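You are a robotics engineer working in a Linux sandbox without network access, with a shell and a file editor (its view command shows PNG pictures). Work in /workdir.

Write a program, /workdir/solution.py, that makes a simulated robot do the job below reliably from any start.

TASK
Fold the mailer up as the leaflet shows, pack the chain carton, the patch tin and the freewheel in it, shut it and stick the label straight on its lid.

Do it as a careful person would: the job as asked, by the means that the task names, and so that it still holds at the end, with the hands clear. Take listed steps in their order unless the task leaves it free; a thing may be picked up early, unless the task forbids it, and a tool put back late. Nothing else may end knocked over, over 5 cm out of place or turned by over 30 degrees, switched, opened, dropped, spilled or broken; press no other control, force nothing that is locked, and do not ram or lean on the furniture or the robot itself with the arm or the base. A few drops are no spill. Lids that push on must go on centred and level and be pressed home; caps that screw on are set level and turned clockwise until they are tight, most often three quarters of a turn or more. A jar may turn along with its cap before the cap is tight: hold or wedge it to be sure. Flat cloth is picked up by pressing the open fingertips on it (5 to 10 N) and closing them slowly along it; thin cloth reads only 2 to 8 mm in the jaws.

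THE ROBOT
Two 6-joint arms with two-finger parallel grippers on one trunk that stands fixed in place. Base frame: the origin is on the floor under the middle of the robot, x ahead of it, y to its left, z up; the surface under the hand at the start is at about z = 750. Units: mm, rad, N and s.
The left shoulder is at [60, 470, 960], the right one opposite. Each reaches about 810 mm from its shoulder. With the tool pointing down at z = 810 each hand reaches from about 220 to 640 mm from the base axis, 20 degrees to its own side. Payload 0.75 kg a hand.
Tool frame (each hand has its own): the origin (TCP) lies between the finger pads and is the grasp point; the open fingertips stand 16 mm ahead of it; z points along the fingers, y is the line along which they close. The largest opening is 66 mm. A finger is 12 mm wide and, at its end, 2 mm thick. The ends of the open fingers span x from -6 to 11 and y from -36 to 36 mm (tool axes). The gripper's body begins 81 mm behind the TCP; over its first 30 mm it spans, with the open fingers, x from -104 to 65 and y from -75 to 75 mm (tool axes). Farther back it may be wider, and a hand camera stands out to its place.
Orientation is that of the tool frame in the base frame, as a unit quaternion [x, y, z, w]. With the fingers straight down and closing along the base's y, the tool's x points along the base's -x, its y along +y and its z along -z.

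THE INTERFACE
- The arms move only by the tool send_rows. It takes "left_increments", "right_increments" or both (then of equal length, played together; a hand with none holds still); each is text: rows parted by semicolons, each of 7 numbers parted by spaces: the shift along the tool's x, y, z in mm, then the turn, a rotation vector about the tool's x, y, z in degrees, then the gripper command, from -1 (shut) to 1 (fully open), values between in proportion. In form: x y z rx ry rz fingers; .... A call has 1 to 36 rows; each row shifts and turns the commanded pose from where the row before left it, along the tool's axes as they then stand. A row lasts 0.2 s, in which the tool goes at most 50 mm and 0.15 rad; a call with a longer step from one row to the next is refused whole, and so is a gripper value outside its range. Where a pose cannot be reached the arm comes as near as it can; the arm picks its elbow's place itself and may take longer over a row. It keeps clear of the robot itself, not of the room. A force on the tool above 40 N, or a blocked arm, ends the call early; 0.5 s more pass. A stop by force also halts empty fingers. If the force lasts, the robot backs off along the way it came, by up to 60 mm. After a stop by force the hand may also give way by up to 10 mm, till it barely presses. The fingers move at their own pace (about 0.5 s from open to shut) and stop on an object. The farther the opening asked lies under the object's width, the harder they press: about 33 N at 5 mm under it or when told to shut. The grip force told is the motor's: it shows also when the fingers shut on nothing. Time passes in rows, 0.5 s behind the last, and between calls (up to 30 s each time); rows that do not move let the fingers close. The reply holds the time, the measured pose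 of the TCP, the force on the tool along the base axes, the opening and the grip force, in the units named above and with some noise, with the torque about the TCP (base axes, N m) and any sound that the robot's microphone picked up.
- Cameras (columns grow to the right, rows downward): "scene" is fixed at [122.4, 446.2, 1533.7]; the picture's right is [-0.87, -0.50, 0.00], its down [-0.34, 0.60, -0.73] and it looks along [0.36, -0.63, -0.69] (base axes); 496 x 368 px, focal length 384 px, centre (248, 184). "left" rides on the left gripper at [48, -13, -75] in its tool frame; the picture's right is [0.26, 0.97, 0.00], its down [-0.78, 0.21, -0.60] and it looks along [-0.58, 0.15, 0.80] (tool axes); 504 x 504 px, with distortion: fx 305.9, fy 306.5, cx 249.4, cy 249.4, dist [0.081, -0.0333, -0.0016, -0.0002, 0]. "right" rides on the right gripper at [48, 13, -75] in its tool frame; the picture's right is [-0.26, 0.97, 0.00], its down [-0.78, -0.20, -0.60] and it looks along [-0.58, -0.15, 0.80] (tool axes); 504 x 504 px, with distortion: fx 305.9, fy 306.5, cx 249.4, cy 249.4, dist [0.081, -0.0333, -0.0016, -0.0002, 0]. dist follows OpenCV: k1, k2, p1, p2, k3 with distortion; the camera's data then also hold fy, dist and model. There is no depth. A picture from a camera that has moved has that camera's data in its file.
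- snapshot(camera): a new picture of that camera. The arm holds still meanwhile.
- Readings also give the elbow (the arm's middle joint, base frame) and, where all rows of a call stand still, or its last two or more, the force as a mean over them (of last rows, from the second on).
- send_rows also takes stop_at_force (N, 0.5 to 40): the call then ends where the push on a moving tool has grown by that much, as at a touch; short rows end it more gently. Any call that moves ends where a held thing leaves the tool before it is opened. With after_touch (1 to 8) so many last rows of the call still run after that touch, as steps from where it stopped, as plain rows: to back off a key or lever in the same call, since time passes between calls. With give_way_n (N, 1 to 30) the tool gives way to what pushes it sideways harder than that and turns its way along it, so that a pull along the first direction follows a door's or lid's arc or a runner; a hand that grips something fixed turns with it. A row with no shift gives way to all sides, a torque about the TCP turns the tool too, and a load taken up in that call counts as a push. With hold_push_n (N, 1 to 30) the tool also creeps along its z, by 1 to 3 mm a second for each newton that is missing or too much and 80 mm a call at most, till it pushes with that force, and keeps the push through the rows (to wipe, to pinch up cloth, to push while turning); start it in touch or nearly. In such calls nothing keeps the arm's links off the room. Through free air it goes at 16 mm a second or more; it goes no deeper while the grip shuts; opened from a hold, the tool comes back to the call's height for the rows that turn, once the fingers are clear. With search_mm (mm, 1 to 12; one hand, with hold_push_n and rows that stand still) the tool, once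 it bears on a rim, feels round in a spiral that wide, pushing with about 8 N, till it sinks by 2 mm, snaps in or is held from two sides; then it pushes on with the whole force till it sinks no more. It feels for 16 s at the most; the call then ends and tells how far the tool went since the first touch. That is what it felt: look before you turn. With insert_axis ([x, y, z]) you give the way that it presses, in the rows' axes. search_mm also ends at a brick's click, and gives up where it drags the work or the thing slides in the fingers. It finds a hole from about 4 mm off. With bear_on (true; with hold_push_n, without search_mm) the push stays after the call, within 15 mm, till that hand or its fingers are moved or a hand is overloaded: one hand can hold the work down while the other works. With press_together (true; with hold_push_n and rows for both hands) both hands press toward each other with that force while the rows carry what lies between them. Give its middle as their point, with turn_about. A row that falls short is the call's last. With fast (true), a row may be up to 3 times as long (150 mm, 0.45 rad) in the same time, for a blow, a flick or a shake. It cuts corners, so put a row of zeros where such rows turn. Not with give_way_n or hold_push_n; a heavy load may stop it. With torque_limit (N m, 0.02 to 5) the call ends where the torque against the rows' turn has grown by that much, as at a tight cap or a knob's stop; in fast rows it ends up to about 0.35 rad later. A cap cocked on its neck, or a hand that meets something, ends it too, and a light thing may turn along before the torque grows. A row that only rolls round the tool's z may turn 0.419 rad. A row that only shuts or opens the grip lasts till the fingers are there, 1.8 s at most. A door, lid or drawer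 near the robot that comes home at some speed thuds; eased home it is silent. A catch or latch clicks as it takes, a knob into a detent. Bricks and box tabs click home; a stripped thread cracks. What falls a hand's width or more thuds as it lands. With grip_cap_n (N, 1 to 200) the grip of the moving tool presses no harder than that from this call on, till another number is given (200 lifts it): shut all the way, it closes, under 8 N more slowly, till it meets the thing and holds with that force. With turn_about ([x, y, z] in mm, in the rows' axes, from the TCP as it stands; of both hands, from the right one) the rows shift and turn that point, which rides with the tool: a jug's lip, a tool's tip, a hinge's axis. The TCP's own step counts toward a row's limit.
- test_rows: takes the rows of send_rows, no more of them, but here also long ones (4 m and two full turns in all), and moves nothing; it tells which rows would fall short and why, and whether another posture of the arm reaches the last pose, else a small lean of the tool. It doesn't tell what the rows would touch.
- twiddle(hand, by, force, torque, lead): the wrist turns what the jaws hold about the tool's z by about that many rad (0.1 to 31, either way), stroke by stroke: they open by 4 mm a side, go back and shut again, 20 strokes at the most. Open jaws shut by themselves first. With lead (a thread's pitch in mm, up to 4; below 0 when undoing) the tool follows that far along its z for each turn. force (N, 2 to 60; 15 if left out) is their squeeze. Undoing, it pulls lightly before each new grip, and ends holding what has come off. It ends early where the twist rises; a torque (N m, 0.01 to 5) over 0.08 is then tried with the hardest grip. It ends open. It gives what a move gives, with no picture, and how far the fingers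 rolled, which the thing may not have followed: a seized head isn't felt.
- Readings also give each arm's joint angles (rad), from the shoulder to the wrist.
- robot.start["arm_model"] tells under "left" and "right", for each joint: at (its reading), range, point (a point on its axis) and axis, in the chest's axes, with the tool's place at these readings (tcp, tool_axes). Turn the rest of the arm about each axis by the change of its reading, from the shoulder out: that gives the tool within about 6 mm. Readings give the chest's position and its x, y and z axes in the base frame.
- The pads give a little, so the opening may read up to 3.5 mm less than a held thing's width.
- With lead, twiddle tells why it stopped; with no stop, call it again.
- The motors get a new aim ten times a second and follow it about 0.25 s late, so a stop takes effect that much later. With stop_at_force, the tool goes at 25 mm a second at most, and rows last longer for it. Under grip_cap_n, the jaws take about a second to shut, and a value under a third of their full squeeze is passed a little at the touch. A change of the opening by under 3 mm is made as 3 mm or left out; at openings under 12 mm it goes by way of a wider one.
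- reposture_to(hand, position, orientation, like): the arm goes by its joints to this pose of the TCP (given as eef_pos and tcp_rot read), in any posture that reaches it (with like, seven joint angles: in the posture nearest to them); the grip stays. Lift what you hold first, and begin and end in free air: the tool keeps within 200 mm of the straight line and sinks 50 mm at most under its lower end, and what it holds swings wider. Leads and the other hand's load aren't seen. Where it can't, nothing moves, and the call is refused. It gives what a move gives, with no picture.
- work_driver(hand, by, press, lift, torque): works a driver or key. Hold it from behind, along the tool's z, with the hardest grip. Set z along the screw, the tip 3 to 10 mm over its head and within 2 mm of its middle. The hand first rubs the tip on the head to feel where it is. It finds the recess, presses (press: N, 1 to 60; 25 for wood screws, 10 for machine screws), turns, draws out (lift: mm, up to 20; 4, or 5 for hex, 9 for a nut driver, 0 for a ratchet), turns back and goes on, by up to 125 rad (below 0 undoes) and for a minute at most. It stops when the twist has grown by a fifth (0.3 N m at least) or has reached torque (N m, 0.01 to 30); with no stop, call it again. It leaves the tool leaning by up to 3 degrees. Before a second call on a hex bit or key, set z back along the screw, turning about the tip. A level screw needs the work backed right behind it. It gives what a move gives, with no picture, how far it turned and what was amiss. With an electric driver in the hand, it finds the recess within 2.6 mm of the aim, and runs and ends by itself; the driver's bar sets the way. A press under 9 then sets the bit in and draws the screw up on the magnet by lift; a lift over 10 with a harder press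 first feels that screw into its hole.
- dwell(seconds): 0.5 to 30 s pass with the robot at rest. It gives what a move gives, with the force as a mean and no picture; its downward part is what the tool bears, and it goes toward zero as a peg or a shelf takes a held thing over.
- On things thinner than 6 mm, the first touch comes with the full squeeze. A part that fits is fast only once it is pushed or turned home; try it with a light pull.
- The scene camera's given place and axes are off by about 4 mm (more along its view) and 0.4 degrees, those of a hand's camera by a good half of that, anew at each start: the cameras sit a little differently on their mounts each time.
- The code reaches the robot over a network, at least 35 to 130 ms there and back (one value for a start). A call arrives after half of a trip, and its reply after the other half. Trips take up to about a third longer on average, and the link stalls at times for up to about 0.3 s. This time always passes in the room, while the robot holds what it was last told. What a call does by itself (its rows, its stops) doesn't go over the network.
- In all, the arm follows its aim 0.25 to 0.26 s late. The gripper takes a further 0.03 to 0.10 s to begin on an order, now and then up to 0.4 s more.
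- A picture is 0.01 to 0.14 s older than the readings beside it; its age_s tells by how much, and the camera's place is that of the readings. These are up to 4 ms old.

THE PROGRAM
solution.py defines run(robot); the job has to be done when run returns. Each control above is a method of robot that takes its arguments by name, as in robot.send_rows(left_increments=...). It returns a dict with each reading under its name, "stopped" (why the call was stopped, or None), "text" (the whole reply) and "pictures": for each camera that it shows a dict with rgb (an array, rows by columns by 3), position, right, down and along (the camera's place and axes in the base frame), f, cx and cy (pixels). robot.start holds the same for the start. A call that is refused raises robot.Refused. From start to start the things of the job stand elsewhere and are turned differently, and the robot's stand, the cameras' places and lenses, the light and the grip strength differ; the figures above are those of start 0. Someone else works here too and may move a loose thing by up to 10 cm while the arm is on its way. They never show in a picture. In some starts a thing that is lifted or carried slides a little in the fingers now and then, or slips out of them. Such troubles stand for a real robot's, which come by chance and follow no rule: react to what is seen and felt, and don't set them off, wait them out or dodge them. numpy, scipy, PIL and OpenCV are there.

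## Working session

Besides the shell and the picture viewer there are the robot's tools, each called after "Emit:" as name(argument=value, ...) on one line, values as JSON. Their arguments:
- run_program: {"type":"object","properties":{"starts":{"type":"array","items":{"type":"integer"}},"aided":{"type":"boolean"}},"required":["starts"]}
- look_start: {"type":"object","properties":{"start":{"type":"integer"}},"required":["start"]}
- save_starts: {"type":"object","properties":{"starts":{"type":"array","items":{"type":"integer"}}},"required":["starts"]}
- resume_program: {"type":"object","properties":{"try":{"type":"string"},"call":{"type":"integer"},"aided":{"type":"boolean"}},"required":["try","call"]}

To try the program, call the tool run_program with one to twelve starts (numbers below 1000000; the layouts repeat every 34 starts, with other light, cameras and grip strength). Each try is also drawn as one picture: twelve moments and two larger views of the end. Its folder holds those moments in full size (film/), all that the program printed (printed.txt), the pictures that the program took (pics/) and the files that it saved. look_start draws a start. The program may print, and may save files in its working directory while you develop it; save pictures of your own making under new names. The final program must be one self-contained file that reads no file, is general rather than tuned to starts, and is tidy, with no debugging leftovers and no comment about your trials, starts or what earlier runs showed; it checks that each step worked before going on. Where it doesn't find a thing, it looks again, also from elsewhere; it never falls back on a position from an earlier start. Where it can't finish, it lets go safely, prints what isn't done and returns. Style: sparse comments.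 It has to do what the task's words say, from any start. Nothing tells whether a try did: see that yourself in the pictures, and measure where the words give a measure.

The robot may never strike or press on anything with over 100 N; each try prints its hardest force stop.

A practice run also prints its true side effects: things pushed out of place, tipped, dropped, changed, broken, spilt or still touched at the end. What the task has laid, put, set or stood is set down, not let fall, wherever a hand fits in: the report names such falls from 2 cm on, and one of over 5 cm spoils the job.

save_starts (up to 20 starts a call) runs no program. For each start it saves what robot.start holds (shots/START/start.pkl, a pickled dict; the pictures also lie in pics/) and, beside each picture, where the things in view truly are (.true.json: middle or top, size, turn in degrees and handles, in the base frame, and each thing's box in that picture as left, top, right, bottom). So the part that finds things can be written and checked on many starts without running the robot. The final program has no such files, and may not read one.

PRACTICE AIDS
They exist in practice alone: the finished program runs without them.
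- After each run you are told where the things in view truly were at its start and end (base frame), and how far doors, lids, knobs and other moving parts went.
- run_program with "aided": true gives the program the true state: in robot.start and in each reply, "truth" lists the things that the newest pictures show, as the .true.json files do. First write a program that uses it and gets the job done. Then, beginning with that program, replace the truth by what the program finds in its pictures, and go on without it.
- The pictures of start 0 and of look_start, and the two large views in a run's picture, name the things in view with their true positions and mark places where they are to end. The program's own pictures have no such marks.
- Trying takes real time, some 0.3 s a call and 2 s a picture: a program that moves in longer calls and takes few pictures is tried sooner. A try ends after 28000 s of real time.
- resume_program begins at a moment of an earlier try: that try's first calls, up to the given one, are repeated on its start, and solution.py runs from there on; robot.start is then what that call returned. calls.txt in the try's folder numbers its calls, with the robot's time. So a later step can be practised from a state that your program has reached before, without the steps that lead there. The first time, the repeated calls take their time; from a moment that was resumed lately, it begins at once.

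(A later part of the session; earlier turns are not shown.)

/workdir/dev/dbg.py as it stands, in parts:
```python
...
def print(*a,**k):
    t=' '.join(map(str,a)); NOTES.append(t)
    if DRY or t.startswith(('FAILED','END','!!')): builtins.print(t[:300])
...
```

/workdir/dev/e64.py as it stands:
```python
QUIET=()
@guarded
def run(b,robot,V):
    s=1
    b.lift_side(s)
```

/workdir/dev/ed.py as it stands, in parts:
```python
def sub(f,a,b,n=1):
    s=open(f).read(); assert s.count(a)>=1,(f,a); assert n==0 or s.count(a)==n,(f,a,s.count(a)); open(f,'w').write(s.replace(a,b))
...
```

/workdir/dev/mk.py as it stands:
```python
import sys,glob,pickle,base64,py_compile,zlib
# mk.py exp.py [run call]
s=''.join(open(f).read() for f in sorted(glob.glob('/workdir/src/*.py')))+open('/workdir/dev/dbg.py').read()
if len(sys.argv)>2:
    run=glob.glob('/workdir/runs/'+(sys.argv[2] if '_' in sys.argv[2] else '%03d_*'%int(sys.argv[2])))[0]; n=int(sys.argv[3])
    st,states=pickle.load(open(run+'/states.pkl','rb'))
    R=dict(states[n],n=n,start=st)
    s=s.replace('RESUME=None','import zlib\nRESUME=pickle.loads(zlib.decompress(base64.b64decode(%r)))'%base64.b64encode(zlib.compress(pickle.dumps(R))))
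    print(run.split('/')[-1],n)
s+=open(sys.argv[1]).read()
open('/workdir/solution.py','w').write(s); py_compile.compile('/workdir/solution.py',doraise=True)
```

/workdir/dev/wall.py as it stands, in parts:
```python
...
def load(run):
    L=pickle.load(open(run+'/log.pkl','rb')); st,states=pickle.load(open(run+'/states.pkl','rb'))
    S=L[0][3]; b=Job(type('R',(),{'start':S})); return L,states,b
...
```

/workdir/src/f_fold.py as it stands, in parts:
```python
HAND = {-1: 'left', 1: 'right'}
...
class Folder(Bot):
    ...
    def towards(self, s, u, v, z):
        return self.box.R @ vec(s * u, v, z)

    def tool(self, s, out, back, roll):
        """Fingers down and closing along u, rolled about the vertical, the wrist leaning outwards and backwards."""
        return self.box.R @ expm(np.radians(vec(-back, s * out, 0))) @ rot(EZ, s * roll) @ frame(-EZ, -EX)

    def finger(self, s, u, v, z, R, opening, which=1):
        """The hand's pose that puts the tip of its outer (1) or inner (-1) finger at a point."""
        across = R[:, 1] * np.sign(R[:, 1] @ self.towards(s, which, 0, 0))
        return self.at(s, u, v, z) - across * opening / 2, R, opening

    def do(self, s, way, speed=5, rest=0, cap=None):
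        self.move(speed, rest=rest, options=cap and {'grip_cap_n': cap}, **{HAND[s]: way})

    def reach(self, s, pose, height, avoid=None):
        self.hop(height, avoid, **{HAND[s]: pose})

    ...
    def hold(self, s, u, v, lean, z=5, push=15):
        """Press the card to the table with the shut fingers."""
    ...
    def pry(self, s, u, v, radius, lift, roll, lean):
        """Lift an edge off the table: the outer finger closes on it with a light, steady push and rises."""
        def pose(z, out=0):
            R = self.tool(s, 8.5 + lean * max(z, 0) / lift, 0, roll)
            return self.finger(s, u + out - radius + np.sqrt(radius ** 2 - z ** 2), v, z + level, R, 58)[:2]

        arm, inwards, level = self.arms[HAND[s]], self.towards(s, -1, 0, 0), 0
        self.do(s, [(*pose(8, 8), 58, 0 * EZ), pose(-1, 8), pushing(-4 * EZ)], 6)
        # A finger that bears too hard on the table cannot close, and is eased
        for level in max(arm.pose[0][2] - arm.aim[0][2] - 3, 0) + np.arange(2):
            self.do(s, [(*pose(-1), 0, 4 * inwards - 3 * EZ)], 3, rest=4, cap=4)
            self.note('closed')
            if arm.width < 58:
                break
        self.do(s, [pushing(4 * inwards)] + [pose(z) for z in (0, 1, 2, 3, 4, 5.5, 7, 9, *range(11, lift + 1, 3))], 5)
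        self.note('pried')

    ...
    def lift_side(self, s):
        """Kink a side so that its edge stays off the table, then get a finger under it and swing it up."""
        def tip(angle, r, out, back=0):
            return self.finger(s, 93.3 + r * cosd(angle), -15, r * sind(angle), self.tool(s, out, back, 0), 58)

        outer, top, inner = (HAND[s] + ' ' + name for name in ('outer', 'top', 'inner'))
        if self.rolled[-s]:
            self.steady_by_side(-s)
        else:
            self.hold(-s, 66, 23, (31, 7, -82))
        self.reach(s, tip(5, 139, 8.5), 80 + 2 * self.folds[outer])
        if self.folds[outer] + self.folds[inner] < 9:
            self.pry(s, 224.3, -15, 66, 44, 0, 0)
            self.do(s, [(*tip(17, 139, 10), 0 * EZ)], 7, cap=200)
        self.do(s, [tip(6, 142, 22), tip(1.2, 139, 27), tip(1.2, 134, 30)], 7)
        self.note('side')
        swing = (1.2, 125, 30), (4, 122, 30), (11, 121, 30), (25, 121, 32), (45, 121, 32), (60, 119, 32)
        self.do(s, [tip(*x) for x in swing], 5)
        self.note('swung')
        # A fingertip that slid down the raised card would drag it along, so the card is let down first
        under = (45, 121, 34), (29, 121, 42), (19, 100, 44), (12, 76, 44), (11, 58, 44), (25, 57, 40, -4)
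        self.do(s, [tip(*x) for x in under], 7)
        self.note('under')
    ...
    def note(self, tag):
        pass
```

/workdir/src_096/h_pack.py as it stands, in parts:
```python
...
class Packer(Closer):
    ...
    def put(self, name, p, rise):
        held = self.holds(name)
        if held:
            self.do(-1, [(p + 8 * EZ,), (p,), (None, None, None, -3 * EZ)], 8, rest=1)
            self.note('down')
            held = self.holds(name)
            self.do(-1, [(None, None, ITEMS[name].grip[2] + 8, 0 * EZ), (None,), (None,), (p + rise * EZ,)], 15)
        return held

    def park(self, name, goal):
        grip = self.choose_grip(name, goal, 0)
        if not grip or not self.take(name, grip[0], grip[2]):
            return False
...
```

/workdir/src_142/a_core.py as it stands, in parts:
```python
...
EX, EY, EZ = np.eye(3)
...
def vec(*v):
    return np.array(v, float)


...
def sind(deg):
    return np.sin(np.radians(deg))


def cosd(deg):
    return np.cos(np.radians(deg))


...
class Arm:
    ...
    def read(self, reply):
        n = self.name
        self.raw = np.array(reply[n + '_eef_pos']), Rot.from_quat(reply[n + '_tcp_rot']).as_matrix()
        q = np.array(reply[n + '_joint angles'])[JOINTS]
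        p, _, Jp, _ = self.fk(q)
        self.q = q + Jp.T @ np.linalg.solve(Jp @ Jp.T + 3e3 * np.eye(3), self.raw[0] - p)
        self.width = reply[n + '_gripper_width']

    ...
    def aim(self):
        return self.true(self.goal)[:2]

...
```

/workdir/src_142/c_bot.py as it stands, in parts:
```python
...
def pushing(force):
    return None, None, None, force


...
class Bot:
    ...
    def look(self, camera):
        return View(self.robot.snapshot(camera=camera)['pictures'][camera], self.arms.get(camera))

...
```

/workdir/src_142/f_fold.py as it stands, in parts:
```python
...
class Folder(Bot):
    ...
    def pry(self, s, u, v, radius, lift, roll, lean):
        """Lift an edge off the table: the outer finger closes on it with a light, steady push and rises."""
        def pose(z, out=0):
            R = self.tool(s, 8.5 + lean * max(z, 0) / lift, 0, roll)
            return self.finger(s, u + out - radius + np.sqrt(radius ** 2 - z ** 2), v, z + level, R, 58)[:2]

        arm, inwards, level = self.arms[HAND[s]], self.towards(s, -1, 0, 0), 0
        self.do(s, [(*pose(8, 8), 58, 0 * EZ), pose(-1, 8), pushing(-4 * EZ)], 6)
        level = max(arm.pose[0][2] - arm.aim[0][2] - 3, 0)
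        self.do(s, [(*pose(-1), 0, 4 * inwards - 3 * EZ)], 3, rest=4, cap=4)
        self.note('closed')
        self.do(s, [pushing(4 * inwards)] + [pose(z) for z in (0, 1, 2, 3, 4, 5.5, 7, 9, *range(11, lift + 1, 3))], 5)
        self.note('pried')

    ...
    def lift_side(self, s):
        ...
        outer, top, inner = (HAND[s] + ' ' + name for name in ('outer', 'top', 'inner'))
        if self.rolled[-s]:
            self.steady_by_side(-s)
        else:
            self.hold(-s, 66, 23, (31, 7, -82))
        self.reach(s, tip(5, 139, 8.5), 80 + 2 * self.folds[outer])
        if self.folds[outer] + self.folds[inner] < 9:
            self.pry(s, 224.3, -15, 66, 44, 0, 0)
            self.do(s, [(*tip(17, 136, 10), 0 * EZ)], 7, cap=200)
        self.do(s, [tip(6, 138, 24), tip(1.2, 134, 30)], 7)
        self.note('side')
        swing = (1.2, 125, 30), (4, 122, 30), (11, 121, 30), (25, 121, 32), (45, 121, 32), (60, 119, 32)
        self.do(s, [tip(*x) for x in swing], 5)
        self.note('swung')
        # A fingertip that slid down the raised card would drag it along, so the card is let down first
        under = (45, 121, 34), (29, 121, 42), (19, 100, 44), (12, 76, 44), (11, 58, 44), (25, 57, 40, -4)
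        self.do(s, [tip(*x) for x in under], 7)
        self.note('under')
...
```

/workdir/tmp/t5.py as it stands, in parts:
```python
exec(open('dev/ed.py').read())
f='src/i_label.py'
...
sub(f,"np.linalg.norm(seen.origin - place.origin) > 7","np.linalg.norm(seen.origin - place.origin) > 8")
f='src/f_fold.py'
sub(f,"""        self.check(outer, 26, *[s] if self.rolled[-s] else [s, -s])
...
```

```bash
cd /workdir && cat > dev/e65.py <<'EOF'
QUIET=()
@guarded
def run(b,robot,V):
    s=1; self=b; u,v,radius,lift,roll,lean=224.3,-15,66,44,0,0
    def tip(angle, r, out, back=0):
        return self.finger(s, 93.3 + r * cosd(angle), -15, r * sind(angle), self.tool(s, out, back, 0), 58)
    self.hold(-s, 66, 23, (31, 7, -82))
    self.reach(s, tip(5, 139, 8.5), 80)
    def pose(z, out=0):
        R = self.tool(s, 8.5 + lean * max(z, 0) / lift, 0, roll)
        return self.finger(s, u + out - radius + np.sqrt(radius ** 2 - z ** 2), v, z + level, R, 58)[:2]
    arm, inwards, level = self.arms[HAND[s]], self.towards(s, -1, 0, 0), 0
    self.do(s, [(*pose(8, 8), 58, 0 * EZ), pose(-1, 8), pushing(-4 * EZ)], 6)
    b.note('down'); b.look('right'); b.look('scene')
    print('!!',b.box.xyt,robot.T['mailer'],robot.T['mailer right inner wall']['centre'])
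    self.do(s, [(*pose(-1), 0, 4 * inwards - 3 * EZ)], 3, rest=4, cap=4)
    b.note('closed'); b.look('right')
EOF
python dev/mk.py dev/e65.py 144_start340 223
```

```text
144_start340 223
```

Emit:
resume_program(try="144_start340", call=223, aided=true)

```text
start 340: the program ran to its end; ended at 663 s after 8 calls; force stops 0; side effects: spares box is still touched; picture: runs/152_start340/film.png
truly, at the start (base frame, mm): mailer middle [431.0, -256.0, 751.0], turned -90.0 degrees; chain carton middle [341.0, 152.0, 759.0], turned -83.0 degrees; mailer inside top [435.0, -256.0, 753.0], turned -90.0 degrees; patch tin middle [535.0, 88.0, 758.0], turned 38.0 degrees; freewheel middle [519.0, -25.0, 758.0], turned 11.0 degrees; label middle [598.0, -476.0, 825.0], turned -91.0 degrees; mailer left inner wall middle [431.0, -62.0, 751.0], turned to 0.0 degrees (shut 90.0, open 0.0); mailer left wall top middle [431.0, -96.0, 751.0], turned to 0.0 degrees (shut 90.0, open 0.0); mailer right wall top middle [432.0, -416.0, 751.0], turned to 0.0 degrees (shut 90.0, open 0.0); mailer right outer wall middle [432.0, -381.0, 751.0], turned to -0.0 degrees (shut 90.0, open 0.0); mailer right inner wall middle [432.0, -450.0, 751.0], turned to 0.0 degrees (shut 90.0, open 0.0); mailer left front ear middle [345.0, -141.0, 751.0], turned to -0.0 degrees (shut 90.0, open 0.0); mailer left outer wall middle [431.0, -131.0, 751.0], turned to -0.0 degrees (shut 90.0, open 0.0); mailer right front ear middle [345.0, -371.0, 751.0], turned to -0.0 degrees (shut 90.0, open 0.0); mailer right back ear middle [518.0, -371.0, 751.0], turned to 0.0 degrees (shut 90.0, open 0.0); mailer front wall middle [344.0, -256.0, 751.0], turned to 0.0 degrees (shut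 90.0, open 0.0)
truly, at the end (base frame, mm): mailer middle [360.0, -37.0, 751.0], turned -91.0 degrees; chain carton middle [596.0, 257.0, 759.0], turned -180.0 degrees; mailer inside top [364.0, -37.0, 753.0], turned -91.0 degrees; patch tin middle [516.0, 166.0, 758.0], turned 43.0 degrees; freewheel middle [387.0, 246.0, 758.0], turned 24.0 degrees; label middle [598.0, -476.0, 825.0], turned -91.0 degrees; mailer right inner wall middle [356.0, -231.0, 752.0], turned to -0.0 degrees (shut 90.0, open 0.0); mailer right wall top middle [357.0, -197.0, 752.0], turned to -0.0 degrees (shut 90.0, open 0.0); mailer left outer wall middle [362.0, 88.0, 752.0], turned to 0.3 degrees (shut 90.0, open 0.0); mailer left front ear middle [329.0, 53.0, 782.0], turned to 89.8 degrees (shut 90.0, open 0.0); mailer left back ear middle [448.0, 46.0, 776.0], turned to 102.0 degrees (shut 90.0, open 0.0); mailer right outer wall middle [358.0, -162.0, 752.0], turned to 0.0 degrees (shut 90.0, open 0.0); mailer left wall top middle [363.0, 123.0, 752.0], turned to -0.0 degrees (shut 90.0, open 0.0); mailer back wall middle [448.0, -39.0, 751.0], turned to 0.0 degrees (shut 90.0, open 0.0); mailer front wall middle [303.0, -36.0, 783.0], turned to 88.3 degrees (shut 90.0, open 0.0); mailer right front ear middle [326.0, -126.0, 782.0], turned to 91.4 degrees (shut 90.0, open 0.0)
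truly, parts that move: mailer left inner wall turns from 90 (shut) to 0 (open) degrees: 0 at the start, 0 to 0 on the way, 0 at the end; mailer left wall top turns from 90 (shut) to 0 (open) degrees: 0 at the start, 0 to 0 on the way, -0 at the end; mailer right wall top turns from 90 (shut) to 0 (open) degrees: 0 at the start, 0 to 0 on the way, -0 at the end; mailer right outer wall turns from 90 (shut) to 0 (open) degrees: -0 at the start, -0 to 0.1 on the way, 0 at the end; mailer right inner wall turns from 90 (shut) to 0 (open) degrees: 0 at the start, 0 to 0 on the way, -0 at the end; mailer left front ear turns from 90 (shut) to 0 (open) degrees: -0 at the start, -0 to 89.8 on the way, 89.8 at the end; mailer left outer wall turns from 90 (shut) to 0 (open) degrees: -0 at the start, -0 to 0.4 on the way, 0.3 at the end; mailer right front ear turns from 90 (shut) to 0 (open) degrees: -0 at the start, -0 to 91.4 on the way, 91.4 at the end
!! [356.5 -33.   -1.6] {'name': 'mailer', 'centre': [360.0, -37.0, 751.0], 'size': [186.0, 113.0, 3.0], 'yaw': -91.0, 'tilt': 0, 'foot_top_z': [750.0, 753.0]} [356.0, -231.0, 752.0]
END 231 662.8 [360 -37 751 y-91 t0] FW88 LBE102 LFE90 RFE91
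```

```bash
cd /workdir && cat runs/152_start340/notes.txt | cut -c1-280; ls runs/152_start340/pics | tail; cat dev/snap.py
```

```text
227 down r [202.5 -16.3   5.4] e[-1.1 -1.3  2.1] F[ 1 -5 17] w58 [360 -37 751 y-91 t0] FW88 LBE102 LFE90 RFE91 stops so far: 1, the hardest at 40 N
!! [356.5 -33.   -1.6] {'name': 'mailer', 'centre': [360.0, -37.0, 751.0], 'size': [186.0, 113.0, 3.0], 'yaw': -91.0, 'tilt': 0, 'foot_top_z': [750.0, 753.0]} [356.0, -231.0, 752.0]
230 closed r [200.9 -15.1   5.3] e[ 5.3 -0.1  2. ] F[ 19 -13  23] w60 [360 -37 751 y-91 t0] FW88 LBE102 LFE90 RFE91 stops so far: 1, the hardest at 40 N
END 231 662.8 [360 -37 751 y-91 t0] FW88 LBE102 LFE90 RFE91
269_scene.json
269_scene.png
274_right.json
274_right.png
275_scene.json
275_scene.png
277_right.json
277_right.png
# snap.py scale run:call ... : snapshots (the first at or after that call) side by side
import sys,glob,pickle,cv2,numpy as np
k=float(sys.argv[1]); ims=[]; C={}
for a in sys.argv[2:]:
    r,c=a.split(':')[:2]; r=glob.glob('/workdir/runs/'+r)[0]
    if r not in C: C[r]=pickle.load(open(r+'/log.pkl','rb'))
    n,_,kw,rep=next(x for x in C[r] if x[0]>=int(c) and x[1]=='snapshot'); im=rep['pictures'][kw['camera']]['rgb'][...,::-1]
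    im=np.pad(im,((0,504-im.shape[0]),(0,504-im.shape[1]),(0,0))); im=(255*(im/255.)**.75).astype(np.uint8); ims.append(im); print(n,kw['camera'],end='; ')
c=min(len(ims),3 if len(ims)!=4 else 2)
while len(ims)%c: ims.append(ims[0]*0)
im=np.vstack([np.hstack(ims[i:i+c]) for i in range(0,len(ims),c)])
cv2.imwrite('/workdir/tmp/m.png',cv2.resize(im,None,fx=k,fy=k,interpolation=cv2.INTER_CUBIC if k>1 else cv2.INTER_AREA))
```

```bash
cd /workdir && python dev/snap.py 1 152_start340:228 152_start340:229 152_start340:231
```

```text
228 right; 229 scene; 231 right; 
```

View /workdir/tmp/m.png

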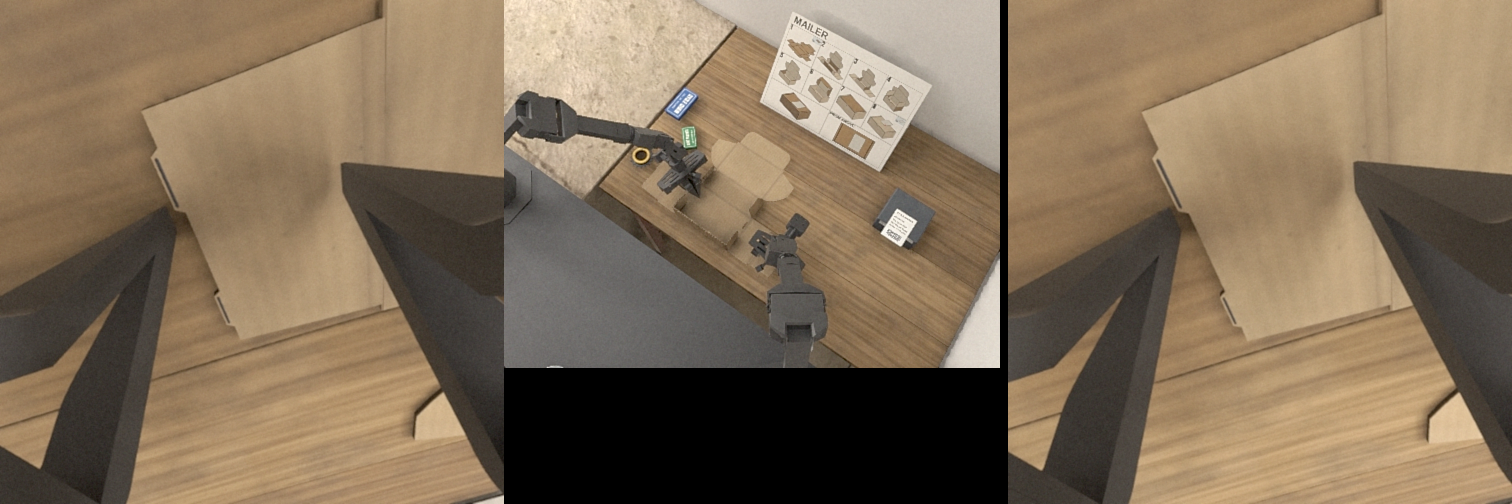

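```bash
cd /workdir && sed -n 1,45p src/b_flat.py; sed -n 1,50p src/d_box.py; grep cal runs/144_start340/notes.txt
```

```text
# The flat blank in its own frame: x to the right, y towards the lid, in mm.
CARD = 2.6
HALF_OUTLINE = [
    (0, 287.3), (58, 287.3), (63, 286), (70.5, 281.5), (76.5, 273), (77.5, 255), (77.5, 230.5), (82.5, 230),
    (82.5, 223), (136.3, 204.3), (136.3, 169.5), (126, 154), (115, 139), (104, 129), (93, 123.5), (82.5, 121.5),
    (82.5, 120), (90.3, 120), (90.3, 118), (118.5, 116), (142.5, 102), (142.5, 63), (139.5, 60), (139.5, 58),
    (156.3, 58), (156.3, 54), (163, 53.5), (224.3, 50.5), (224.3, -50.5), (163, -53.5), (156.3, -54), (156.3, -58),
    (139.5, -58), (139.5, -60), (142.5, -63), (142.5, -102), (118.5, -116), (90.3, -118), (90.3, -119.3),
    (10.5, -119.3), (7.4, -111.9), (0, -108.8)]
OUTLINE = np.array(HALF_OUTLINE + [(-u, v) for u, v in HALF_OUTLINE[-2:0:-1]], float)
RIM, CUT, CREASE = 0, 1, 2


def flat_marks():
    lines = [(a, b, RIM) for a, b in zip(OUTLINE, np.roll(OUTLINE, -1, 0))]
    for s in (-1, 1):
        for t in (-1, 1):
            lines += [((87 * s, 19 * t), (87 * s, 40.5 * t), CUT), ((95 * s, 59 * t), (137 * s, 59 * t), CUT),
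                      ((90 * s, 64 * t), (90 * s, 114 * t), CREASE)]
        lines.append(((81.8 * s, 128), (81.8 * s, 220), CREASE))
    lines += [((-75, v), (75, v), CREASE) for v in (-56.5, 56.5, 119.4, 229.1)]
    marks = []
    for a, b, kind in lines:
        a, d = np.array(a, float), np.subtract(b, a)
        length = np.linalg.norm(d)
        n, d = int(length / 7), d / length
        marks += [(*(a + d * (2 + (i + .5) / n * (length - 4))), -d[1], d[0], kind) for i in range(n)]
    marks = np.array(marks)
    return marks[:, :2], marks[:, 2:4], marks[:, 4].astype(int)


MARKS, MARK_NORMALS, MARK_KINDS = flat_marks()


class Place:
    """A frame that lies on the table."""

    def __init__(self, x, y, yaw):
        self.xyt = vec(x, y, yaw)
        self.origin, self.R = vec(x, y, TABLE), expm(EZ * yaw)

    def __call__(self, p):
        return self.origin + np.asarray(p, float) @ self.R.T


def mailer_panels():
    """name: (parent, point on the crease, direction away from the crease, outline in the flat blank)"""
    def both(half):
        return half + [(-u, v) for u, v in half[::-1]]

    panels = {
        'base': (None, (0, 56.5), (0, 1), both([(93.3, -56.5), (93.3, 56.5)])),
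        'front': ('base', (0, -56.5), (0, -1),
                  both([(4, -109.6), (9, -114), (10.5, -119.3), (90.3, -119.3), (90.3, -56.5)])),
        'back': ('base', (0, 56.5), (0, 1), both([(90.3, 56.5), (90.3, 119.4)])),
        'lid': ('back', (0, 119.4), (0, 1), both([(82.3, 119.4), (82.3, 229.1)])),
        'flap': ('lid', (0, 229.1), (0, 1),
                 both([(77.5, 229.1), (77.5, 255), (76.5, 273), (70.5, 281.5), (60, 287.3)]))}
    ear = [(90, 60), (139.5, 60), (142.5, 63), (142.5, 102), (118.5, 116), (90, 118)]
    sides = {
        'front ear': ('front', 90, [(u, -v) for u, v in ear]),
        'back ear': ('back', 90, ear),
        'outer': ('base', 93.3, [(93.3, -58), (156.3, -58), (156.3, 58), (93.3, 58)]),
        'top': ('outer', 156.3, [(156.3, -54), (163.1, -53.5), (163.1, 53.5), (156.3, 54)]),
        'inner': ('top', 163.1, [(163.1, -53.5), (224.3, -50.5), (224.3, 50.5), (163.1, 53.5)]),
        'wing': ('lid', 82,
                 [(82, 121.5), (93, 123.5), (104, 129), (115, 139), (136.3, 169.5), (136.3, 204.3), (82, 223)])}
    for h, s in SIDE.items():
        for name, (parent, crease, outline) in sides.items():
            parent = h + ' ' + parent if parent in sides else parent
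            panels[h + ' ' + name] = parent, (crease * s, 0), (s, 0), [(u * s, v) for u, v in outline]
    return {name: (parent, vec(*at, CARD / 2), vec(*away, 0), np.array(outline, float))
            for name, (parent, at, away, outline) in panels.items()}


PANELS = mailer_panels()


def panel_frames(place, folds):
    """For each panel (t, R), so that t + R @ p is where the point p of the flat blank lies. Folds are in degrees."""
    frames = {None: (place.origin, place.R)}
    for name, (parent, at, away, _) in PANELS.items():
        t, R = frames[parent]
        Q = R @ rot(np.cross(away, EZ), folds.get(name, 0))
        frames[name] = t + R @ at - Q @ at, Q
    return frames


def panel_edges():
    """Points along every panel's outline, with their directions; creases count for the panel nearer the base."""
    points, names = [], []
    for name, (parent, at, away, outline) in PANELS.items():
        for a, b in zip(outline, np.roll(outline, -1, 0)):
cal [-0.6  5.   0.2]
cal [-1.5  4.5  0.6]
```

```bash
cd /workdir && python - <<'EOF'
exec(open('dev/ed.py').read())
sub('src/f_fold.py','''tip(17, 139, 10), 0 * EZ)], 7, cap=200)
        self.do(s, [tip(6, 142, 22), tip(1.2, 139, 27), tip(1.2, 134, 30)], 7)''','''tip(17, 136, 10), 0 * EZ)], 7, cap=200)
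        self.do(s, [tip(6, 138, 24), tip(1.2, 134, 30)], 7)''')
sub('src/f_fold.py','''        # A finger that bears too hard on the table cannot close, and is eased
        for level in max(arm.pose[0][2] - arm.aim[0][2] - 3, 0) + np.arange(2):
            self.do(s, [(*pose(-1), 0, 4 * inwards - 3 * EZ)], 3, rest=4, cap=4)
            self.note('closed')
            if arm.width < 58:
                break
''','''        level = max(arm.pose[0][2] - arm.aim[0][2] - 3, 0)
        self.do(s, [(*pose(-1), 0, 4 * inwards - 3 * EZ)], 3, rest=4, cap=4)
        self.note('closed')
''')
sub('src/f_fold.py','''        """Kink a side so that its edge stays off the table, then get a finger under it and swing it up."""
        def tip(angle, r, out, back=0):
            return self.finger(s, 93.3 + r * cosd(angle), -15, r * sind(angle), self.tool(s, out, back, 0), 58)
''','''        """Kink a side so that its edge stays off the table, get a finger under it between its tabs, and swing it up."""
        def tip(angle, r, out, back=0):
            v = np.interp(r, (100, 119), (-15, -4))
            return self.finger(s, 93.3 + r * cosd(angle), v, r * sind(angle), self.tool(s, out, back, 0), 58)
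''')
sub('src/f_fold.py','self.pry(s, 224.3, -15, 66, 44, 0, 0)','self.pry(s, 224.3, -4, 66, 44, 0, 0)')
EOF
diff src/f_fold.py src_142/f_fold.py; python dev/mk.py dev/e64.py 144_start340 223
```

```text
281c281
<         """Kink a side so that its edge stays off the table, get a finger under it between its tabs, and swing it up."""
---
>         """Kink a side so that its edge stays off the table, then get a finger under it and swing it up."""
283,284c283
<             v = np.interp(r, (100, 119), (-15, -4))
<             return self.finger(s, 93.3 + r * cosd(angle), v, r * sind(angle), self.tool(s, out, back, 0), 58)
---
>             return self.finger(s, 93.3 + r * cosd(angle), -15, r * sind(angle), self.tool(s, out, back, 0), 58)
293c292
<             self.pry(s, 224.3, -4, 66, 44, 0, 0)
---
>             self.pry(s, 224.3, -15, 66, 44, 0, 0)
482,493c481
<         """Hold on for a time. A jolt slackens the hands, so their push is taken up again."""
<         holds = {h: [(arm.goal, arm.opening, arm.push)] * 3 for h, arm in self.arms.items()}
<         for _ in range(3):
<             began = self.reply['clock']
<             self.update(self.robot.dwell(seconds=max(seconds, .5)))
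<             if not self.reply['stopped']:
<                 return
<             seconds -= self.reply['clock'] - began - .5
<             for arm in self.arms.values():
<                 arm.settle()
<             self.play(holds)
<         raise Failed('the hands cannot keep their hold')
---
>         self.update(self.robot.dwell(seconds=seconds))
144_start340 223
```

Emit:
resume_program(try="144_start340", call=223, aided=true)

```text
start 340: the program ran to its end; ended at 662 s after 5 calls; force stops 1, the hardest at 40 N; side effects: spares box is still touched; picture: runs/153_start340/film.png
truly, at the start (base frame, mm): mailer middle [431.0, -256.0, 751.0], turned -90.0 degrees; chain carton middle [341.0, 152.0, 759.0], turned -83.0 degrees; mailer inside top [435.0, -256.0, 753.0], turned -90.0 degrees; patch tin middle [535.0, 88.0, 758.0], turned 38.0 degrees; freewheel middle [519.0, -25.0, 758.0], turned 11.0 degrees; label middle [598.0, -476.0, 825.0], turned -91.0 degrees; mailer left inner wall middle [431.0, -62.0, 751.0], turned to 0.0 degrees (shut 90.0, open 0.0); mailer left wall top middle [431.0, -96.0, 751.0], turned to 0.0 degrees (shut 90.0, open 0.0); mailer right wall top middle [432.0, -416.0, 751.0], turned to 0.0 degrees (shut 90.0, open 0.0); mailer right outer wall middle [432.0, -381.0, 751.0], turned to -0.0 degrees (shut 90.0, open 0.0); mailer right inner wall middle [432.0, -450.0, 751.0], turned to 0.0 degrees (shut 90.0, open 0.0); mailer left front ear middle [345.0, -141.0, 751.0], turned to -0.0 degrees (shut 90.0, open 0.0); mailer left outer wall middle [431.0, -131.0, 751.0], turned to -0.0 degrees (shut 90.0, open 0.0); mailer right front ear middle [345.0, -371.0, 751.0], turned to -0.0 degrees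 (shut 90.0, open 0.0); mailer right back ear middle [518.0, -371.0, 751.0], turned to 0.0 degrees (shut 90.0, open 0.0); mailer front wall middle [344.0, -256.0, 751.0], turned to 0.0 degrees (shut 90.0, open 0.0)
truly, at the end (base frame, mm): mailer middle [360.0, -38.0, 751.0], turned -91.0 degrees; chain carton middle [596.0, 257.0, 759.0], turned -180.0 degrees; mailer inside top [364.0, -38.0, 753.0], turned -91.0 degrees; patch tin middle [516.0, 166.0, 758.0], turned 43.0 degrees; freewheel middle [387.0, 246.0, 758.0], turned 24.0 degrees; label middle [598.0, -476.0, 825.0], turned -91.0 degrees; mailer right inner wall middle [357.0, -232.0, 752.0], turned to -0.0 degrees (shut 90.0, open 0.0); mailer right wall top middle [357.0, -198.0, 752.0], turned to -0.0 degrees (shut 90.0, open 0.0); mailer left outer wall middle [362.0, 87.0, 752.0], turned to 0.3 degrees (shut 90.0, open 0.0); mailer left front ear middle [329.0, 53.0, 782.0], turned to 89.8 degrees (shut 90.0, open 0.0); mailer left back ear middle [448.0, 45.0, 776.0], turned to 102.0 degrees (shut 90.0, open 0.0); mailer right outer wall middle [358.0, -163.0, 752.0], turned to 0.0 degrees (shut 90.0, open 0.0); mailer left wall top middle [363.0, 122.0, 752.0], turned to -0.0 degrees (shut 90.0, open 0.0); mailer back wall middle [448.0, -39.0, 751.0], turned to -0.0 degrees (shut 90.0, open 0.0); mailer front wall middle [303.0, -37.0, 783.0], turned to 88.3 degrees (shut 90.0, open 0.0); mailer right front ear middle [326.0, -126.0, 782.0], turned to 91.4 degrees (shut 90.0, open 0.0)
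truly, parts that move: mailer left inner wall turns from 90 (shut) to 0 (open) degrees: 0 at the start, 0 to 0 on the way, 0 at the end; mailer left wall top turns from 90 (shut) to 0 (open) degrees: 0 at the start, 0 to 0 on the way, -0 at the end; mailer right wall top turns from 90 (shut) to 0 (open) degrees: 0 at the start, 0 to 0 on the way, -0 at the end; mailer right outer wall turns from 90 (shut) to 0 (open) degrees: -0 at the start, -0 to 0.1 on the way, 0 at the end; mailer right inner wall turns from 90 (shut) to 0 (open) degrees: 0 at the start, 0 to 0 on the way, -0 at the end; mailer left front ear turns from 90 (shut) to 0 (open) degrees: -0 at the start, -0 to 89.8 on the way, 89.8 at the end; mailer left outer wall turns from 90 (shut) to 0 (open) degrees: -0 at the start, -0 to 0.4 on the way, 0.3 at the end; mailer right front ear turns from 90 (shut) to 0 (open) degrees: -0 at the start, -0 to 91.4 on the way, 91.4 at the end
FAILED 228 stopped in row 5 (right hand): the force on the tool passed its limit at 40 N (the readings are from after the stop); the commanded pose is now the measured one ['lift_side', 'pry', 'do']
END 228 661.8 [360 -38 751 y-91 t0] FW88 LBE102 LFE90 RFE91
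```

```bash
cd /workdir && cat runs/153_start340/notes.txt | cut -c1-180
```

```text
FAILED 228 stopped in row 5 (right hand): the force on the tool passed its limit at 40 N (the readings are from after the stop); the commanded pose is now the measured one ['lift_s
END 228 661.8 [360 -38 751 y-91 t0] FW88 LBE102 LFE90 RFE91
```

```bash
cd /workdir && python - <<'EOF'
import pickle,numpy as np
for r in ('153_start340','152_start340'):
    L=pickle.load(open('runs/%s/log.pkl'%r,'rb'))
    for n,k,a,rep in L[-5:]:
        if k=='send_rows': print(n,rep['right_eef_pos'],rep['right_force'],rep['right_gripper_width'],rep['stopped'])
EOF
grep -h "closed" runs/144_start340/notes.txt | cut -c1-80
```

```text
224 [350.4, -260.8, 924.0] [4.0, 2.4, -1.3] 66.0 None
225 [350.2, -260.7, 923.9] [3.9, 1.6, -2.1] 66.0 None
226 [351.7, -239.5, 781.8] [2.0, 0.6, 3.7] 58.0 None
227 [352.4, -240.9, 769.6] [-7.6, -3.2, 22.2] 58.4 None
228 [354.0, -239.7, 769.8] [-0.7, 0.3, -0.3] 59.6 stopped in row 5 (right hand): the force on the tool passed its limit at 40 N (the readings are from after the stop); the commanded pose is now the measured one
227 [342.1, -240.6, 769.6] [-4.9, -1.1, 17.0] 58.2 None
230 [343.5, -239.0, 769.5] [-13.2, -19.1, 23.1] 60.5 None
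120 closed r [120.1  94.6   5. ] e[5.3 3.1 1.9] F[ 16 -13  10] w54 [353 -36 752 
124 closed r [120.2  94.4   4.7] e[5.4 3.  1.6] F[ 17 -12   8] w51 [354 -36 752 
141 closed l [-117.3   92.9    4.1] e[-2.5  1.4  1. ] F[-18 -13  10] w60 [354 -3
145 closed l [-118.4   94.4    4.1] e[-3.6  2.9  0.9] F[-18 -11  10] w54 [355 -3
162 closed l [-119.1  -75.4    4.1] e[-4.3  1.2  1. ] F[-18  -5  13] w57 [356 -3
166 closed l [-119.5  -75.1    3.9] e[-4.8  1.5  0.7] F[-17  -5  12] w54 [356 -3
172 closed l [-113.   -78.4    4.4] e[ 1.8 -1.9  1.2] F[-9 -6  3] w38 [356 -36 7
228 closed r [200.5 -15.    5.4] e[4.9 0.  2.1] F[ 18 -13  24] w61 [359 -37 751 
268 closed r [203.3 -13.8   5.4] e[7.7 1.3 2.1] F[18 -8 20] w59 [362 -39 751 y-9
392 closed l [-202.   -14.7    4. ] e[-6.4  0.4  0.8] F[-19 -10  17] w54 [357 -3
```

```bash
cd /workdir && python - <<'EOF'
exec(open('dev/ed.py').read())
sub('src/f_fold.py','''        level = max(arm.pose[0][2] - arm.aim[0][2] - 3, 0)
        self.do(s, [(*pose(-1), 0, 4 * inwards - 3 * EZ)], 3, rest=4, cap=4)
        self.note('closed')
''','''        self.note('down')
        # A finger that bears too hard on the table cannot slide, and is eased
        for level in max(arm.pose[0][2] - arm.aim[0][2] - 1.2, 0) + vec(0, 1.2):
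            self.do(s, [(*pose(-1), 0, 4 * inwards - 3 * EZ)], 3, rest=4, cap=4)
            self.note('closed')
            if arm.width < 59:
                break
''')
EOF
sed -n 108,130p src/f_fold.py; python dev/mk.py dev/e64.py 144_start340 223
```

```text
            self.do(s, [(p,), pushing(-push * EZ)], 8)

    def pry(self, s, u, v, radius, lift, roll, lean):
        """Lift an edge off the table: the outer finger closes on it with a light, steady push and rises."""
        def pose(z, out=0):
            R = self.tool(s, 8.5 + lean * max(z, 0) / lift, 0, roll)
            return self.finger(s, u + out - radius + np.sqrt(radius ** 2 - z ** 2), v, z + level, R, 58)[:2]

        arm, inwards, level = self.arms[HAND[s]], self.towards(s, -1, 0, 0), 0
        self.do(s, [(*pose(8, 8), 58, 0 * EZ), pose(-1, 8), pushing(-4 * EZ)], 6)
        self.note('down')
        # A finger that bears too hard on the table cannot slide, and is eased
        for level in max(arm.pose[0][2] - arm.aim[0][2] - 1.2, 0) + vec(0, 1.2):
            self.do(s, [(*pose(-1), 0, 4 * inwards - 3 * EZ)], 3, rest=4, cap=4)
            self.note('closed')
            if arm.width < 59:
                break
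        self.do(s, [pushing(4 * inwards)] + [pose(z) for z in (0, 1, 2, 3, 4, 5.5, 7, 9, *range(11, lift + 1, 3))], 5)
        self.note('pried')

    def stand_up(self, s, u, v, radius, lift, roll, grip):
        """Stand a flat panel upright by its outer edge and pinch it."""
        def beside(z):
144_start340 223
```

Emit:
resume_program(try="144_start340", call=223, aided=true)

```text
start 340: the program ran to its end; ended at 717 s after 29 calls; force stops 0; side effects: none; picture: runs/154_start340/film.png
truly, at the start (base frame, mm): mailer middle [431.0, -256.0, 751.0], turned -90.0 degrees; chain carton middle [341.0, 152.0, 759.0], turned -83.0 degrees; mailer inside top [435.0, -256.0, 753.0], turned -90.0 degrees; patch tin middle [535.0, 88.0, 758.0], turned 38.0 degrees; freewheel middle [519.0, -25.0, 758.0], turned 11.0 degrees; label middle [598.0, -476.0, 825.0], turned -91.0 degrees; mailer left inner wall middle [431.0, -62.0, 751.0], turned to 0.0 degrees (shut 90.0, open 0.0); mailer left wall top middle [431.0, -96.0, 751.0], turned to 0.0 degrees (shut 90.0, open 0.0); mailer right wall top middle [432.0, -416.0, 751.0], turned to 0.0 degrees (shut 90.0, open 0.0); mailer right outer wall middle [432.0, -381.0, 751.0], turned to -0.0 degrees (shut 90.0, open 0.0); mailer right inner wall middle [432.0, -450.0, 751.0], turned to 0.0 degrees (shut 90.0, open 0.0); mailer left front ear middle [345.0, -141.0, 751.0], turned to -0.0 degrees (shut 90.0, open 0.0); mailer left outer wall middle [431.0, -131.0, 751.0], turned to -0.0 degrees (shut 90.0, open 0.0); mailer right front ear middle [345.0, -371.0, 751.0], turned to -0.0 degrees (shut 90.0, open 0.0); mailer right back ear middle [518.0, -371.0, 751.0], turned to 0.0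 degrees (shut 90.0, open 0.0); mailer front wall middle [344.0, -256.0, 751.0], turned to 0.0 degrees (shut 90.0, open 0.0)
truly, at the end (base frame, mm): mailer middle [361.0, -38.0, 752.0], turned -91.0 degrees; chain carton middle [596.0, 257.0, 759.0], turned -180.0 degrees; mailer inside top [365.0, -38.0, 753.0], turned -91.0 degrees; patch tin middle [516.0, 166.0, 758.0], turned 43.0 degrees; freewheel middle [387.0, 246.0, 758.0], turned 24.0 degrees; label middle [598.0, -476.0, 825.0], turned -91.0 degrees; mailer right inner wall middle [358.0, -232.0, 752.0], turned to -0.3 degrees (shut 90.0, open 0.0); mailer right wall top middle [359.0, -198.0, 752.0], turned to -0.2 degrees (shut 90.0, open 0.0); mailer left inner wall middle [364.0, 156.0, 752.0], turned to -0.0 degrees (shut 90.0, open 0.0); mailer right front ear middle [327.0, -126.0, 782.0], turned to 91.4 degrees (shut 90.0, open 0.0); mailer right outer wall middle [359.0, -163.0, 752.0], turned to 0.2 degrees (shut 90.0, open 0.0); mailer left wall top middle [364.0, 122.0, 752.0], turned to -0.1 degrees (shut 90.0, open 0.0); mailer right back ear middle [446.0, -124.0, 776.0], turned to 101.8 degrees (shut 90.0, open 0.0); mailer left outer wall middle [363.0, 87.0, 752.0], turned to 0.2 degrees (shut 90.0, open 0.0); mailer left front ear middle [330.0, 53.0, 782.0], turned to 89.7 degrees (shut 90.0, open 0.0); mailer front wall middle [304.0, -37.0, 783.0], turned to 88.3 degrees (shut 90.0, open 0.0)
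truly, parts that move: mailer left inner wall turns from 90 (shut) to 0 (open) degrees: 0 at the start, 0 to 0 on the way, -0 at the end; mailer left wall top turns from 90 (shut) to 0 (open) degrees: 0 at the start, -0.1 to 0 on the way, -0.1 at the end; mailer right wall top turns from 90 (shut) to 0 (open) degrees: 0 at the start, -0.7 to 0 on the way, -0.2 at the end; mailer right outer wall turns from 90 (shut) to 0 (open) degrees: -0 at the start, -0 to 0.7 on the way, 0.2 at the end; mailer right inner wall turns from 90 (shut) to 0 (open) degrees: 0 at the start, -0.7 to 0 on the way, -0.3 at the end; mailer left front ear turns from 90 (shut) to 0 (open) degrees: -0 at the start, -0 to 89.8 on the way, 89.7 at the end; mailer left outer wall turns from 90 (shut) to 0 (open) degrees: -0 at the start, -0 to 0.4 on the way, 0.2 at the end; mailer right front ear turns from 90 (shut) to 0 (open) degrees: -0 at the start, -0 to 101.9 on the way, 91.4 at the end
FAILED 252 the right outer has sprung back ['lift_side', 'check']
END 252 715.9 [361 -38 752 y-91 t0] FW88 LFE90 RBE102 RFE91
```

```bash
cd /workdir && cat $(ls -d runs/15*_start340 | tail -1)/notes.txt | cut -c1-160
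```

```text
227 down r [201.7  -5.    5.5] e[-1.9 -1.   2.2] F[ 0 -2 20] w58 [359 -37 751 y-91 t0] FW88 LBE102 LFE90 RFE91 stops so far: 1, the hardest at 40 N
228 closed r [201.2  -4.1   5.2] e[ 5.6 -0.1  0.9] F[ 18 -11  20] w58 [359 -37 751 y-91 t0] FW88 LBE102 LFE90 RFE91 stops so far: 1, the hardest at 40 N
229 pried r [173.6  -2.1  50. ] e[-5.2  1.9  0.7] F[ 1 -2 -5] w43 [360 -37 751 y-91 t0] FW88 LBE102 LFE90 RFE91 stops so far: 1, the hardest at 40 N
231 side r [202.   -2.4  16.3] e[-0.1  1.6 -1. ] F[0 1 5] w58 [360 -37 751 y-91 t0] FW88 LBE102 LFE90 stops so far: 1, the hardest at 40 N
232 swung r [127.   -1.4 118.2] e[-1.2  2.6 -0.3] F[ 1 -1 -5] w58 [360 -37 751 y-91 t0] FW88 LBE102 LFE90 RFE91 stops so far: 1, the hardest at 40 N
233 under r [123.9 -12.   41.2] e[ 1.1  3.7 -1.5] F[-3  6 -6] w58 [360 -37 751 y-91 t0] FW88 LBE102 LFE90 RFE91 stops so far: 1, the hardest at 40 N
234 side r [ 57.2 -13.5  63. ] e[ 0.9  3.1 -2.1] F[ 9 -3  2] w58 [361 -37 751 y-91 t0] FW88 LBE102 LFE90 RBE102 RFE100 stops so far: 1, the hardest at 40 N
244 == t707 v4 s0.19 err [-0.5 -1.5 -0.3] RI+5 | [361 -38 752 y-91 t0] FW88 LFE90 RBE102 RFE91 stops so far: 1, the hardest at 40 N
252 == t715 v4 s0.20 err [ 0.5 -1.5 -0.3] RI+5 | [361 -38 752 y-91 t0] FW88 LFE90 RBE102 RFE91 stops so far: 1, the hardest at 40 N
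FAILED 252 the right outer has sprung back ['lift_side', 'check']
END 252 715.9 [361 -38 752 y-91 t0] FW88 LFE90 RBE102 RFE91
```

```bash
cd /workdir && python - <<'EOF'
exec(open('dev/ed.py').read())
sub('src/f_fold.py','''        self.do(s, [(*pose(8, 8), 58, 0 * EZ), pose(-1, 8), pushing(-4 * EZ)], 6)
        self.note('down')
        # A finger that bears too hard on the table cannot slide, and is eased
        for level in max(arm.pose[0][2] - arm.aim[0][2] - 1.2, 0) + vec(0, 1.2):
            self.do(s, [(*pose(-1), 0, 4 * inwards - 3 * EZ)], 3, rest=4, cap=4)
            self.note('closed')
            if arm.width < 59:
                break
''','''        # A finger that bears too hard on the table cannot slide, and is set down anew
        for _ in range(3):
            self.do(s, [(*pose(8, 8), 58, 0 * EZ), pose(-1, 8), pushing(-4 * EZ)], 6)
            self.note('down')
            excess = arm.pose[0][2] - arm.aim[0][2]
            if excess < 1.5:
                break
            level += excess - .5
        self.do(s, [(*pose(-1), 0, 4 * inwards - 3 * EZ)], 3, rest=4, cap=4)
        self.note('closed')
''')
EOF
python dev/mk.py dev/e64.py 144_start340 223
```

```text
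144_start340 223
```

Emit:
resume_program(try="144_start340", call=223, aided=true)

```text
start 340: the program ran to its end; ended at 719 s after 30 calls; force stops 0; side effects: none; picture: runs/155_start340/film.png
truly, at the start (base frame, mm): mailer middle [431.0, -256.0, 751.0], turned -90.0 degrees; chain carton middle [341.0, 152.0, 759.0], turned -83.0 degrees; mailer inside top [435.0, -256.0, 753.0], turned -90.0 degrees; patch tin middle [535.0, 88.0, 758.0], turned 38.0 degrees; freewheel middle [519.0, -25.0, 758.0], turned 11.0 degrees; label middle [598.0, -476.0, 825.0], turned -91.0 degrees; mailer left inner wall middle [431.0, -62.0, 751.0], turned to 0.0 degrees (shut 90.0, open 0.0); mailer left wall top middle [431.0, -96.0, 751.0], turned to 0.0 degrees (shut 90.0, open 0.0); mailer right wall top middle [432.0, -416.0, 751.0], turned to 0.0 degrees (shut 90.0, open 0.0); mailer right outer wall middle [432.0, -381.0, 751.0], turned to -0.0 degrees (shut 90.0, open 0.0); mailer right inner wall middle [432.0, -450.0, 751.0], turned to 0.0 degrees (shut 90.0, open 0.0); mailer left front ear middle [345.0, -141.0, 751.0], turned to -0.0 degrees (shut 90.0, open 0.0); mailer left outer wall middle [431.0, -131.0, 751.0], turned to -0.0 degrees (shut 90.0, open 0.0); mailer right front ear middle [345.0, -371.0, 751.0], turned to -0.0 degrees (shut 90.0, open 0.0); mailer right back ear middle [518.0, -371.0, 751.0], turned to 0.0 degrees (shut 90.0, open 0.0); mailer front wall middle [344.0, -256.0, 751.0], turned to 0.0 degrees (shut 90.0, open 0.0)
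truly, at the end (base frame, mm): mailer middle [362.0, -38.0, 752.0], turned -91.0 degrees; chain carton middle [596.0, 257.0, 759.0], turned -180.0 degrees; mailer inside top [366.0, -38.0, 753.0], turned -91.0 degrees; patch tin middle [516.0, 166.0, 758.0], turned 43.0 degrees; freewheel middle [387.0, 246.0, 758.0], turned 24.0 degrees; label middle [598.0, -476.0, 825.0], turned -91.0 degrees; mailer right inner wall middle [359.0, -232.0, 752.0], turned to -0.2 degrees (shut 90.0, open 0.0); mailer right wall top middle [360.0, -197.0, 752.0], turned to -0.2 degrees (shut 90.0, open 0.0); mailer left inner wall middle [365.0, 157.0, 752.0], turned to -0.0 degrees (shut 90.0, open 0.0); mailer right front ear middle [328.0, -126.0, 782.0], turned to 91.4 degrees (shut 90.0, open 0.0); mailer right outer wall middle [360.0, -163.0, 752.0], turned to 0.2 degrees (shut 90.0, open 0.0); mailer left wall top middle [364.0, 122.0, 752.0], turned to -0.1 degrees (shut 90.0, open 0.0); mailer right back ear middle [447.0, -124.0, 776.0], turned to 101.8 degrees (shut 90.0, open 0.0); mailer left outer wall middle [364.0, 87.0, 752.0], turned to 0.2 degrees (shut 90.0, open 0.0); mailer left front ear middle [331.0, 53.0, 782.0], turned to 89.7 degrees (shut 90.0, open 0.0); mailer front wall middle [305.0, -37.0, 783.0], turned to 88.3 degrees (shut 90.0, open 0.0)
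truly, parts that move: mailer left inner wall turns from 90 (shut) to 0 (open) degrees: 0 at the start, 0 to 0 on the way, -0 at the end; mailer left wall top turns from 90 (shut) to 0 (open) degrees: 0 at the start, -0.1 to 0 on the way, -0.1 at the end; mailer right wall top turns from 90 (shut) to 0 (open) degrees: 0 at the start, -0.3 to 0 on the way, -0.2 at the end; mailer right outer wall turns from 90 (shut) to 0 (open) degrees: -0 at the start, -0 to 0.3 on the way, 0.2 at the end; mailer right inner wall turns from 90 (shut) to 0 (open) degrees: 0 at the start, -0.3 to 0 on the way, -0.2 at the end; mailer left front ear turns from 90 (shut) to 0 (open) degrees: -0 at the start, -0 to 89.8 on the way, 89.7 at the end; mailer left outer wall turns from 90 (shut) to 0 (open) degrees: -0 at the start, -0 to 0.4 on the way, 0.2 at the end; mailer right front ear turns from 90 (shut) to 0 (open) degrees: -0 at the start, -0 to 101 on the way, 91.4 at the end
FAILED 253 the right outer has sprung back ['lift_side', 'check']
END 253 717.2 [362 -38 752 y-91 t0] FW88 LFE90 RBE102 RFE91
```

```bash
cd /workdir && cat $(ls -d runs/15*_start340 | tail -1)/notes.txt | cut -c1-160
```

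```text
227 down r [202.6  -6.    5.4] e[-1.  -2.   2.1] F[ 3 -8 22] w58 [360 -37 751 y-91 t0] FW88 LBE102 LFE90 RFE91 stops so far: 1, the hardest at 40 N
228 down r [204.2  -3.9   5.6] e[0.6 0.1 0.7] F[ 1 -3 15] w58 [360 -37 751 y-91 t0] FW88 LBE102 LFE90 stops so far: 1, the hardest at 40 N
229 closed r [202.2  -2.9   5.3] e[6.6 1.1 0.4] F[ 19 -12  23] w61 [360 -37 751 y-91 t0] FW88 LBE102 LFE90 RFE91 stops so far: 1, the hardest at 40 N
230 pried r [175.1  -1.6  50.6] e[-3.7  2.4  0.7] F[ 1 -2 -5] w37 [360 -37 751 y-91 t0] FW88 LBE102 LFE90 RFE91 stops so far: 1, the hardest at 40 N
232 side r [202.5  -1.5  16.5] e[ 0.3  2.5 -0.8] F[2 0 9] w58 [360 -37 751 y-91 t0] FW88 LBE102 LFE90 stops so far: 1, the hardest at 40 N
233 swung r [129.4   0.1 117.4] e[ 1.2  4.1 -1.1] F[ 2 -1 -7] w58 [361 -37 751 y-91 t0] FW88 LBE102 LFE90 RFE91 stops so far: 1, the hardest at 40 N
234 under r [123.1 -11.6  39.8] e[ 0.4  4.1 -2.9] F[-3  7 -6] w58 [361 -37 751 y-91 t0] FW88 LBE102 LFE90 RFE91 stops so far: 1, the hardest at 40 N
235 side r [ 57.6 -13.   63.5] e[ 1.3  3.7 -1.5] F[ 8 -4  2] w58 [361 -37 751 y-91 t0] FW88 LBE102 LFE90 RBE102 RFE100 stops so far: 1, the hardest at 40 N
245 == t709 v4 s0.19 err [-0.5 -1.5 -0.3] RI+5 | [362 -38 752 y-91 t0] FW88 LFE90 RBE102 RFE91 stops so far: 1, the hardest at 40 N
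253 == t717 v4 s0.19 err [ 0.  -0.5 -0.3] RI+5 | [362 -38 752 y-91 t0] FW88 LFE90 RBE102 RFE91 stops so far: 1, the hardest at 40 N
FAILED 253 the right outer has sprung back ['lift_side', 'check']
END 253 717.2 [362 -38 752 y-91 t0] FW88 LFE90 RBE102 RFE91
```

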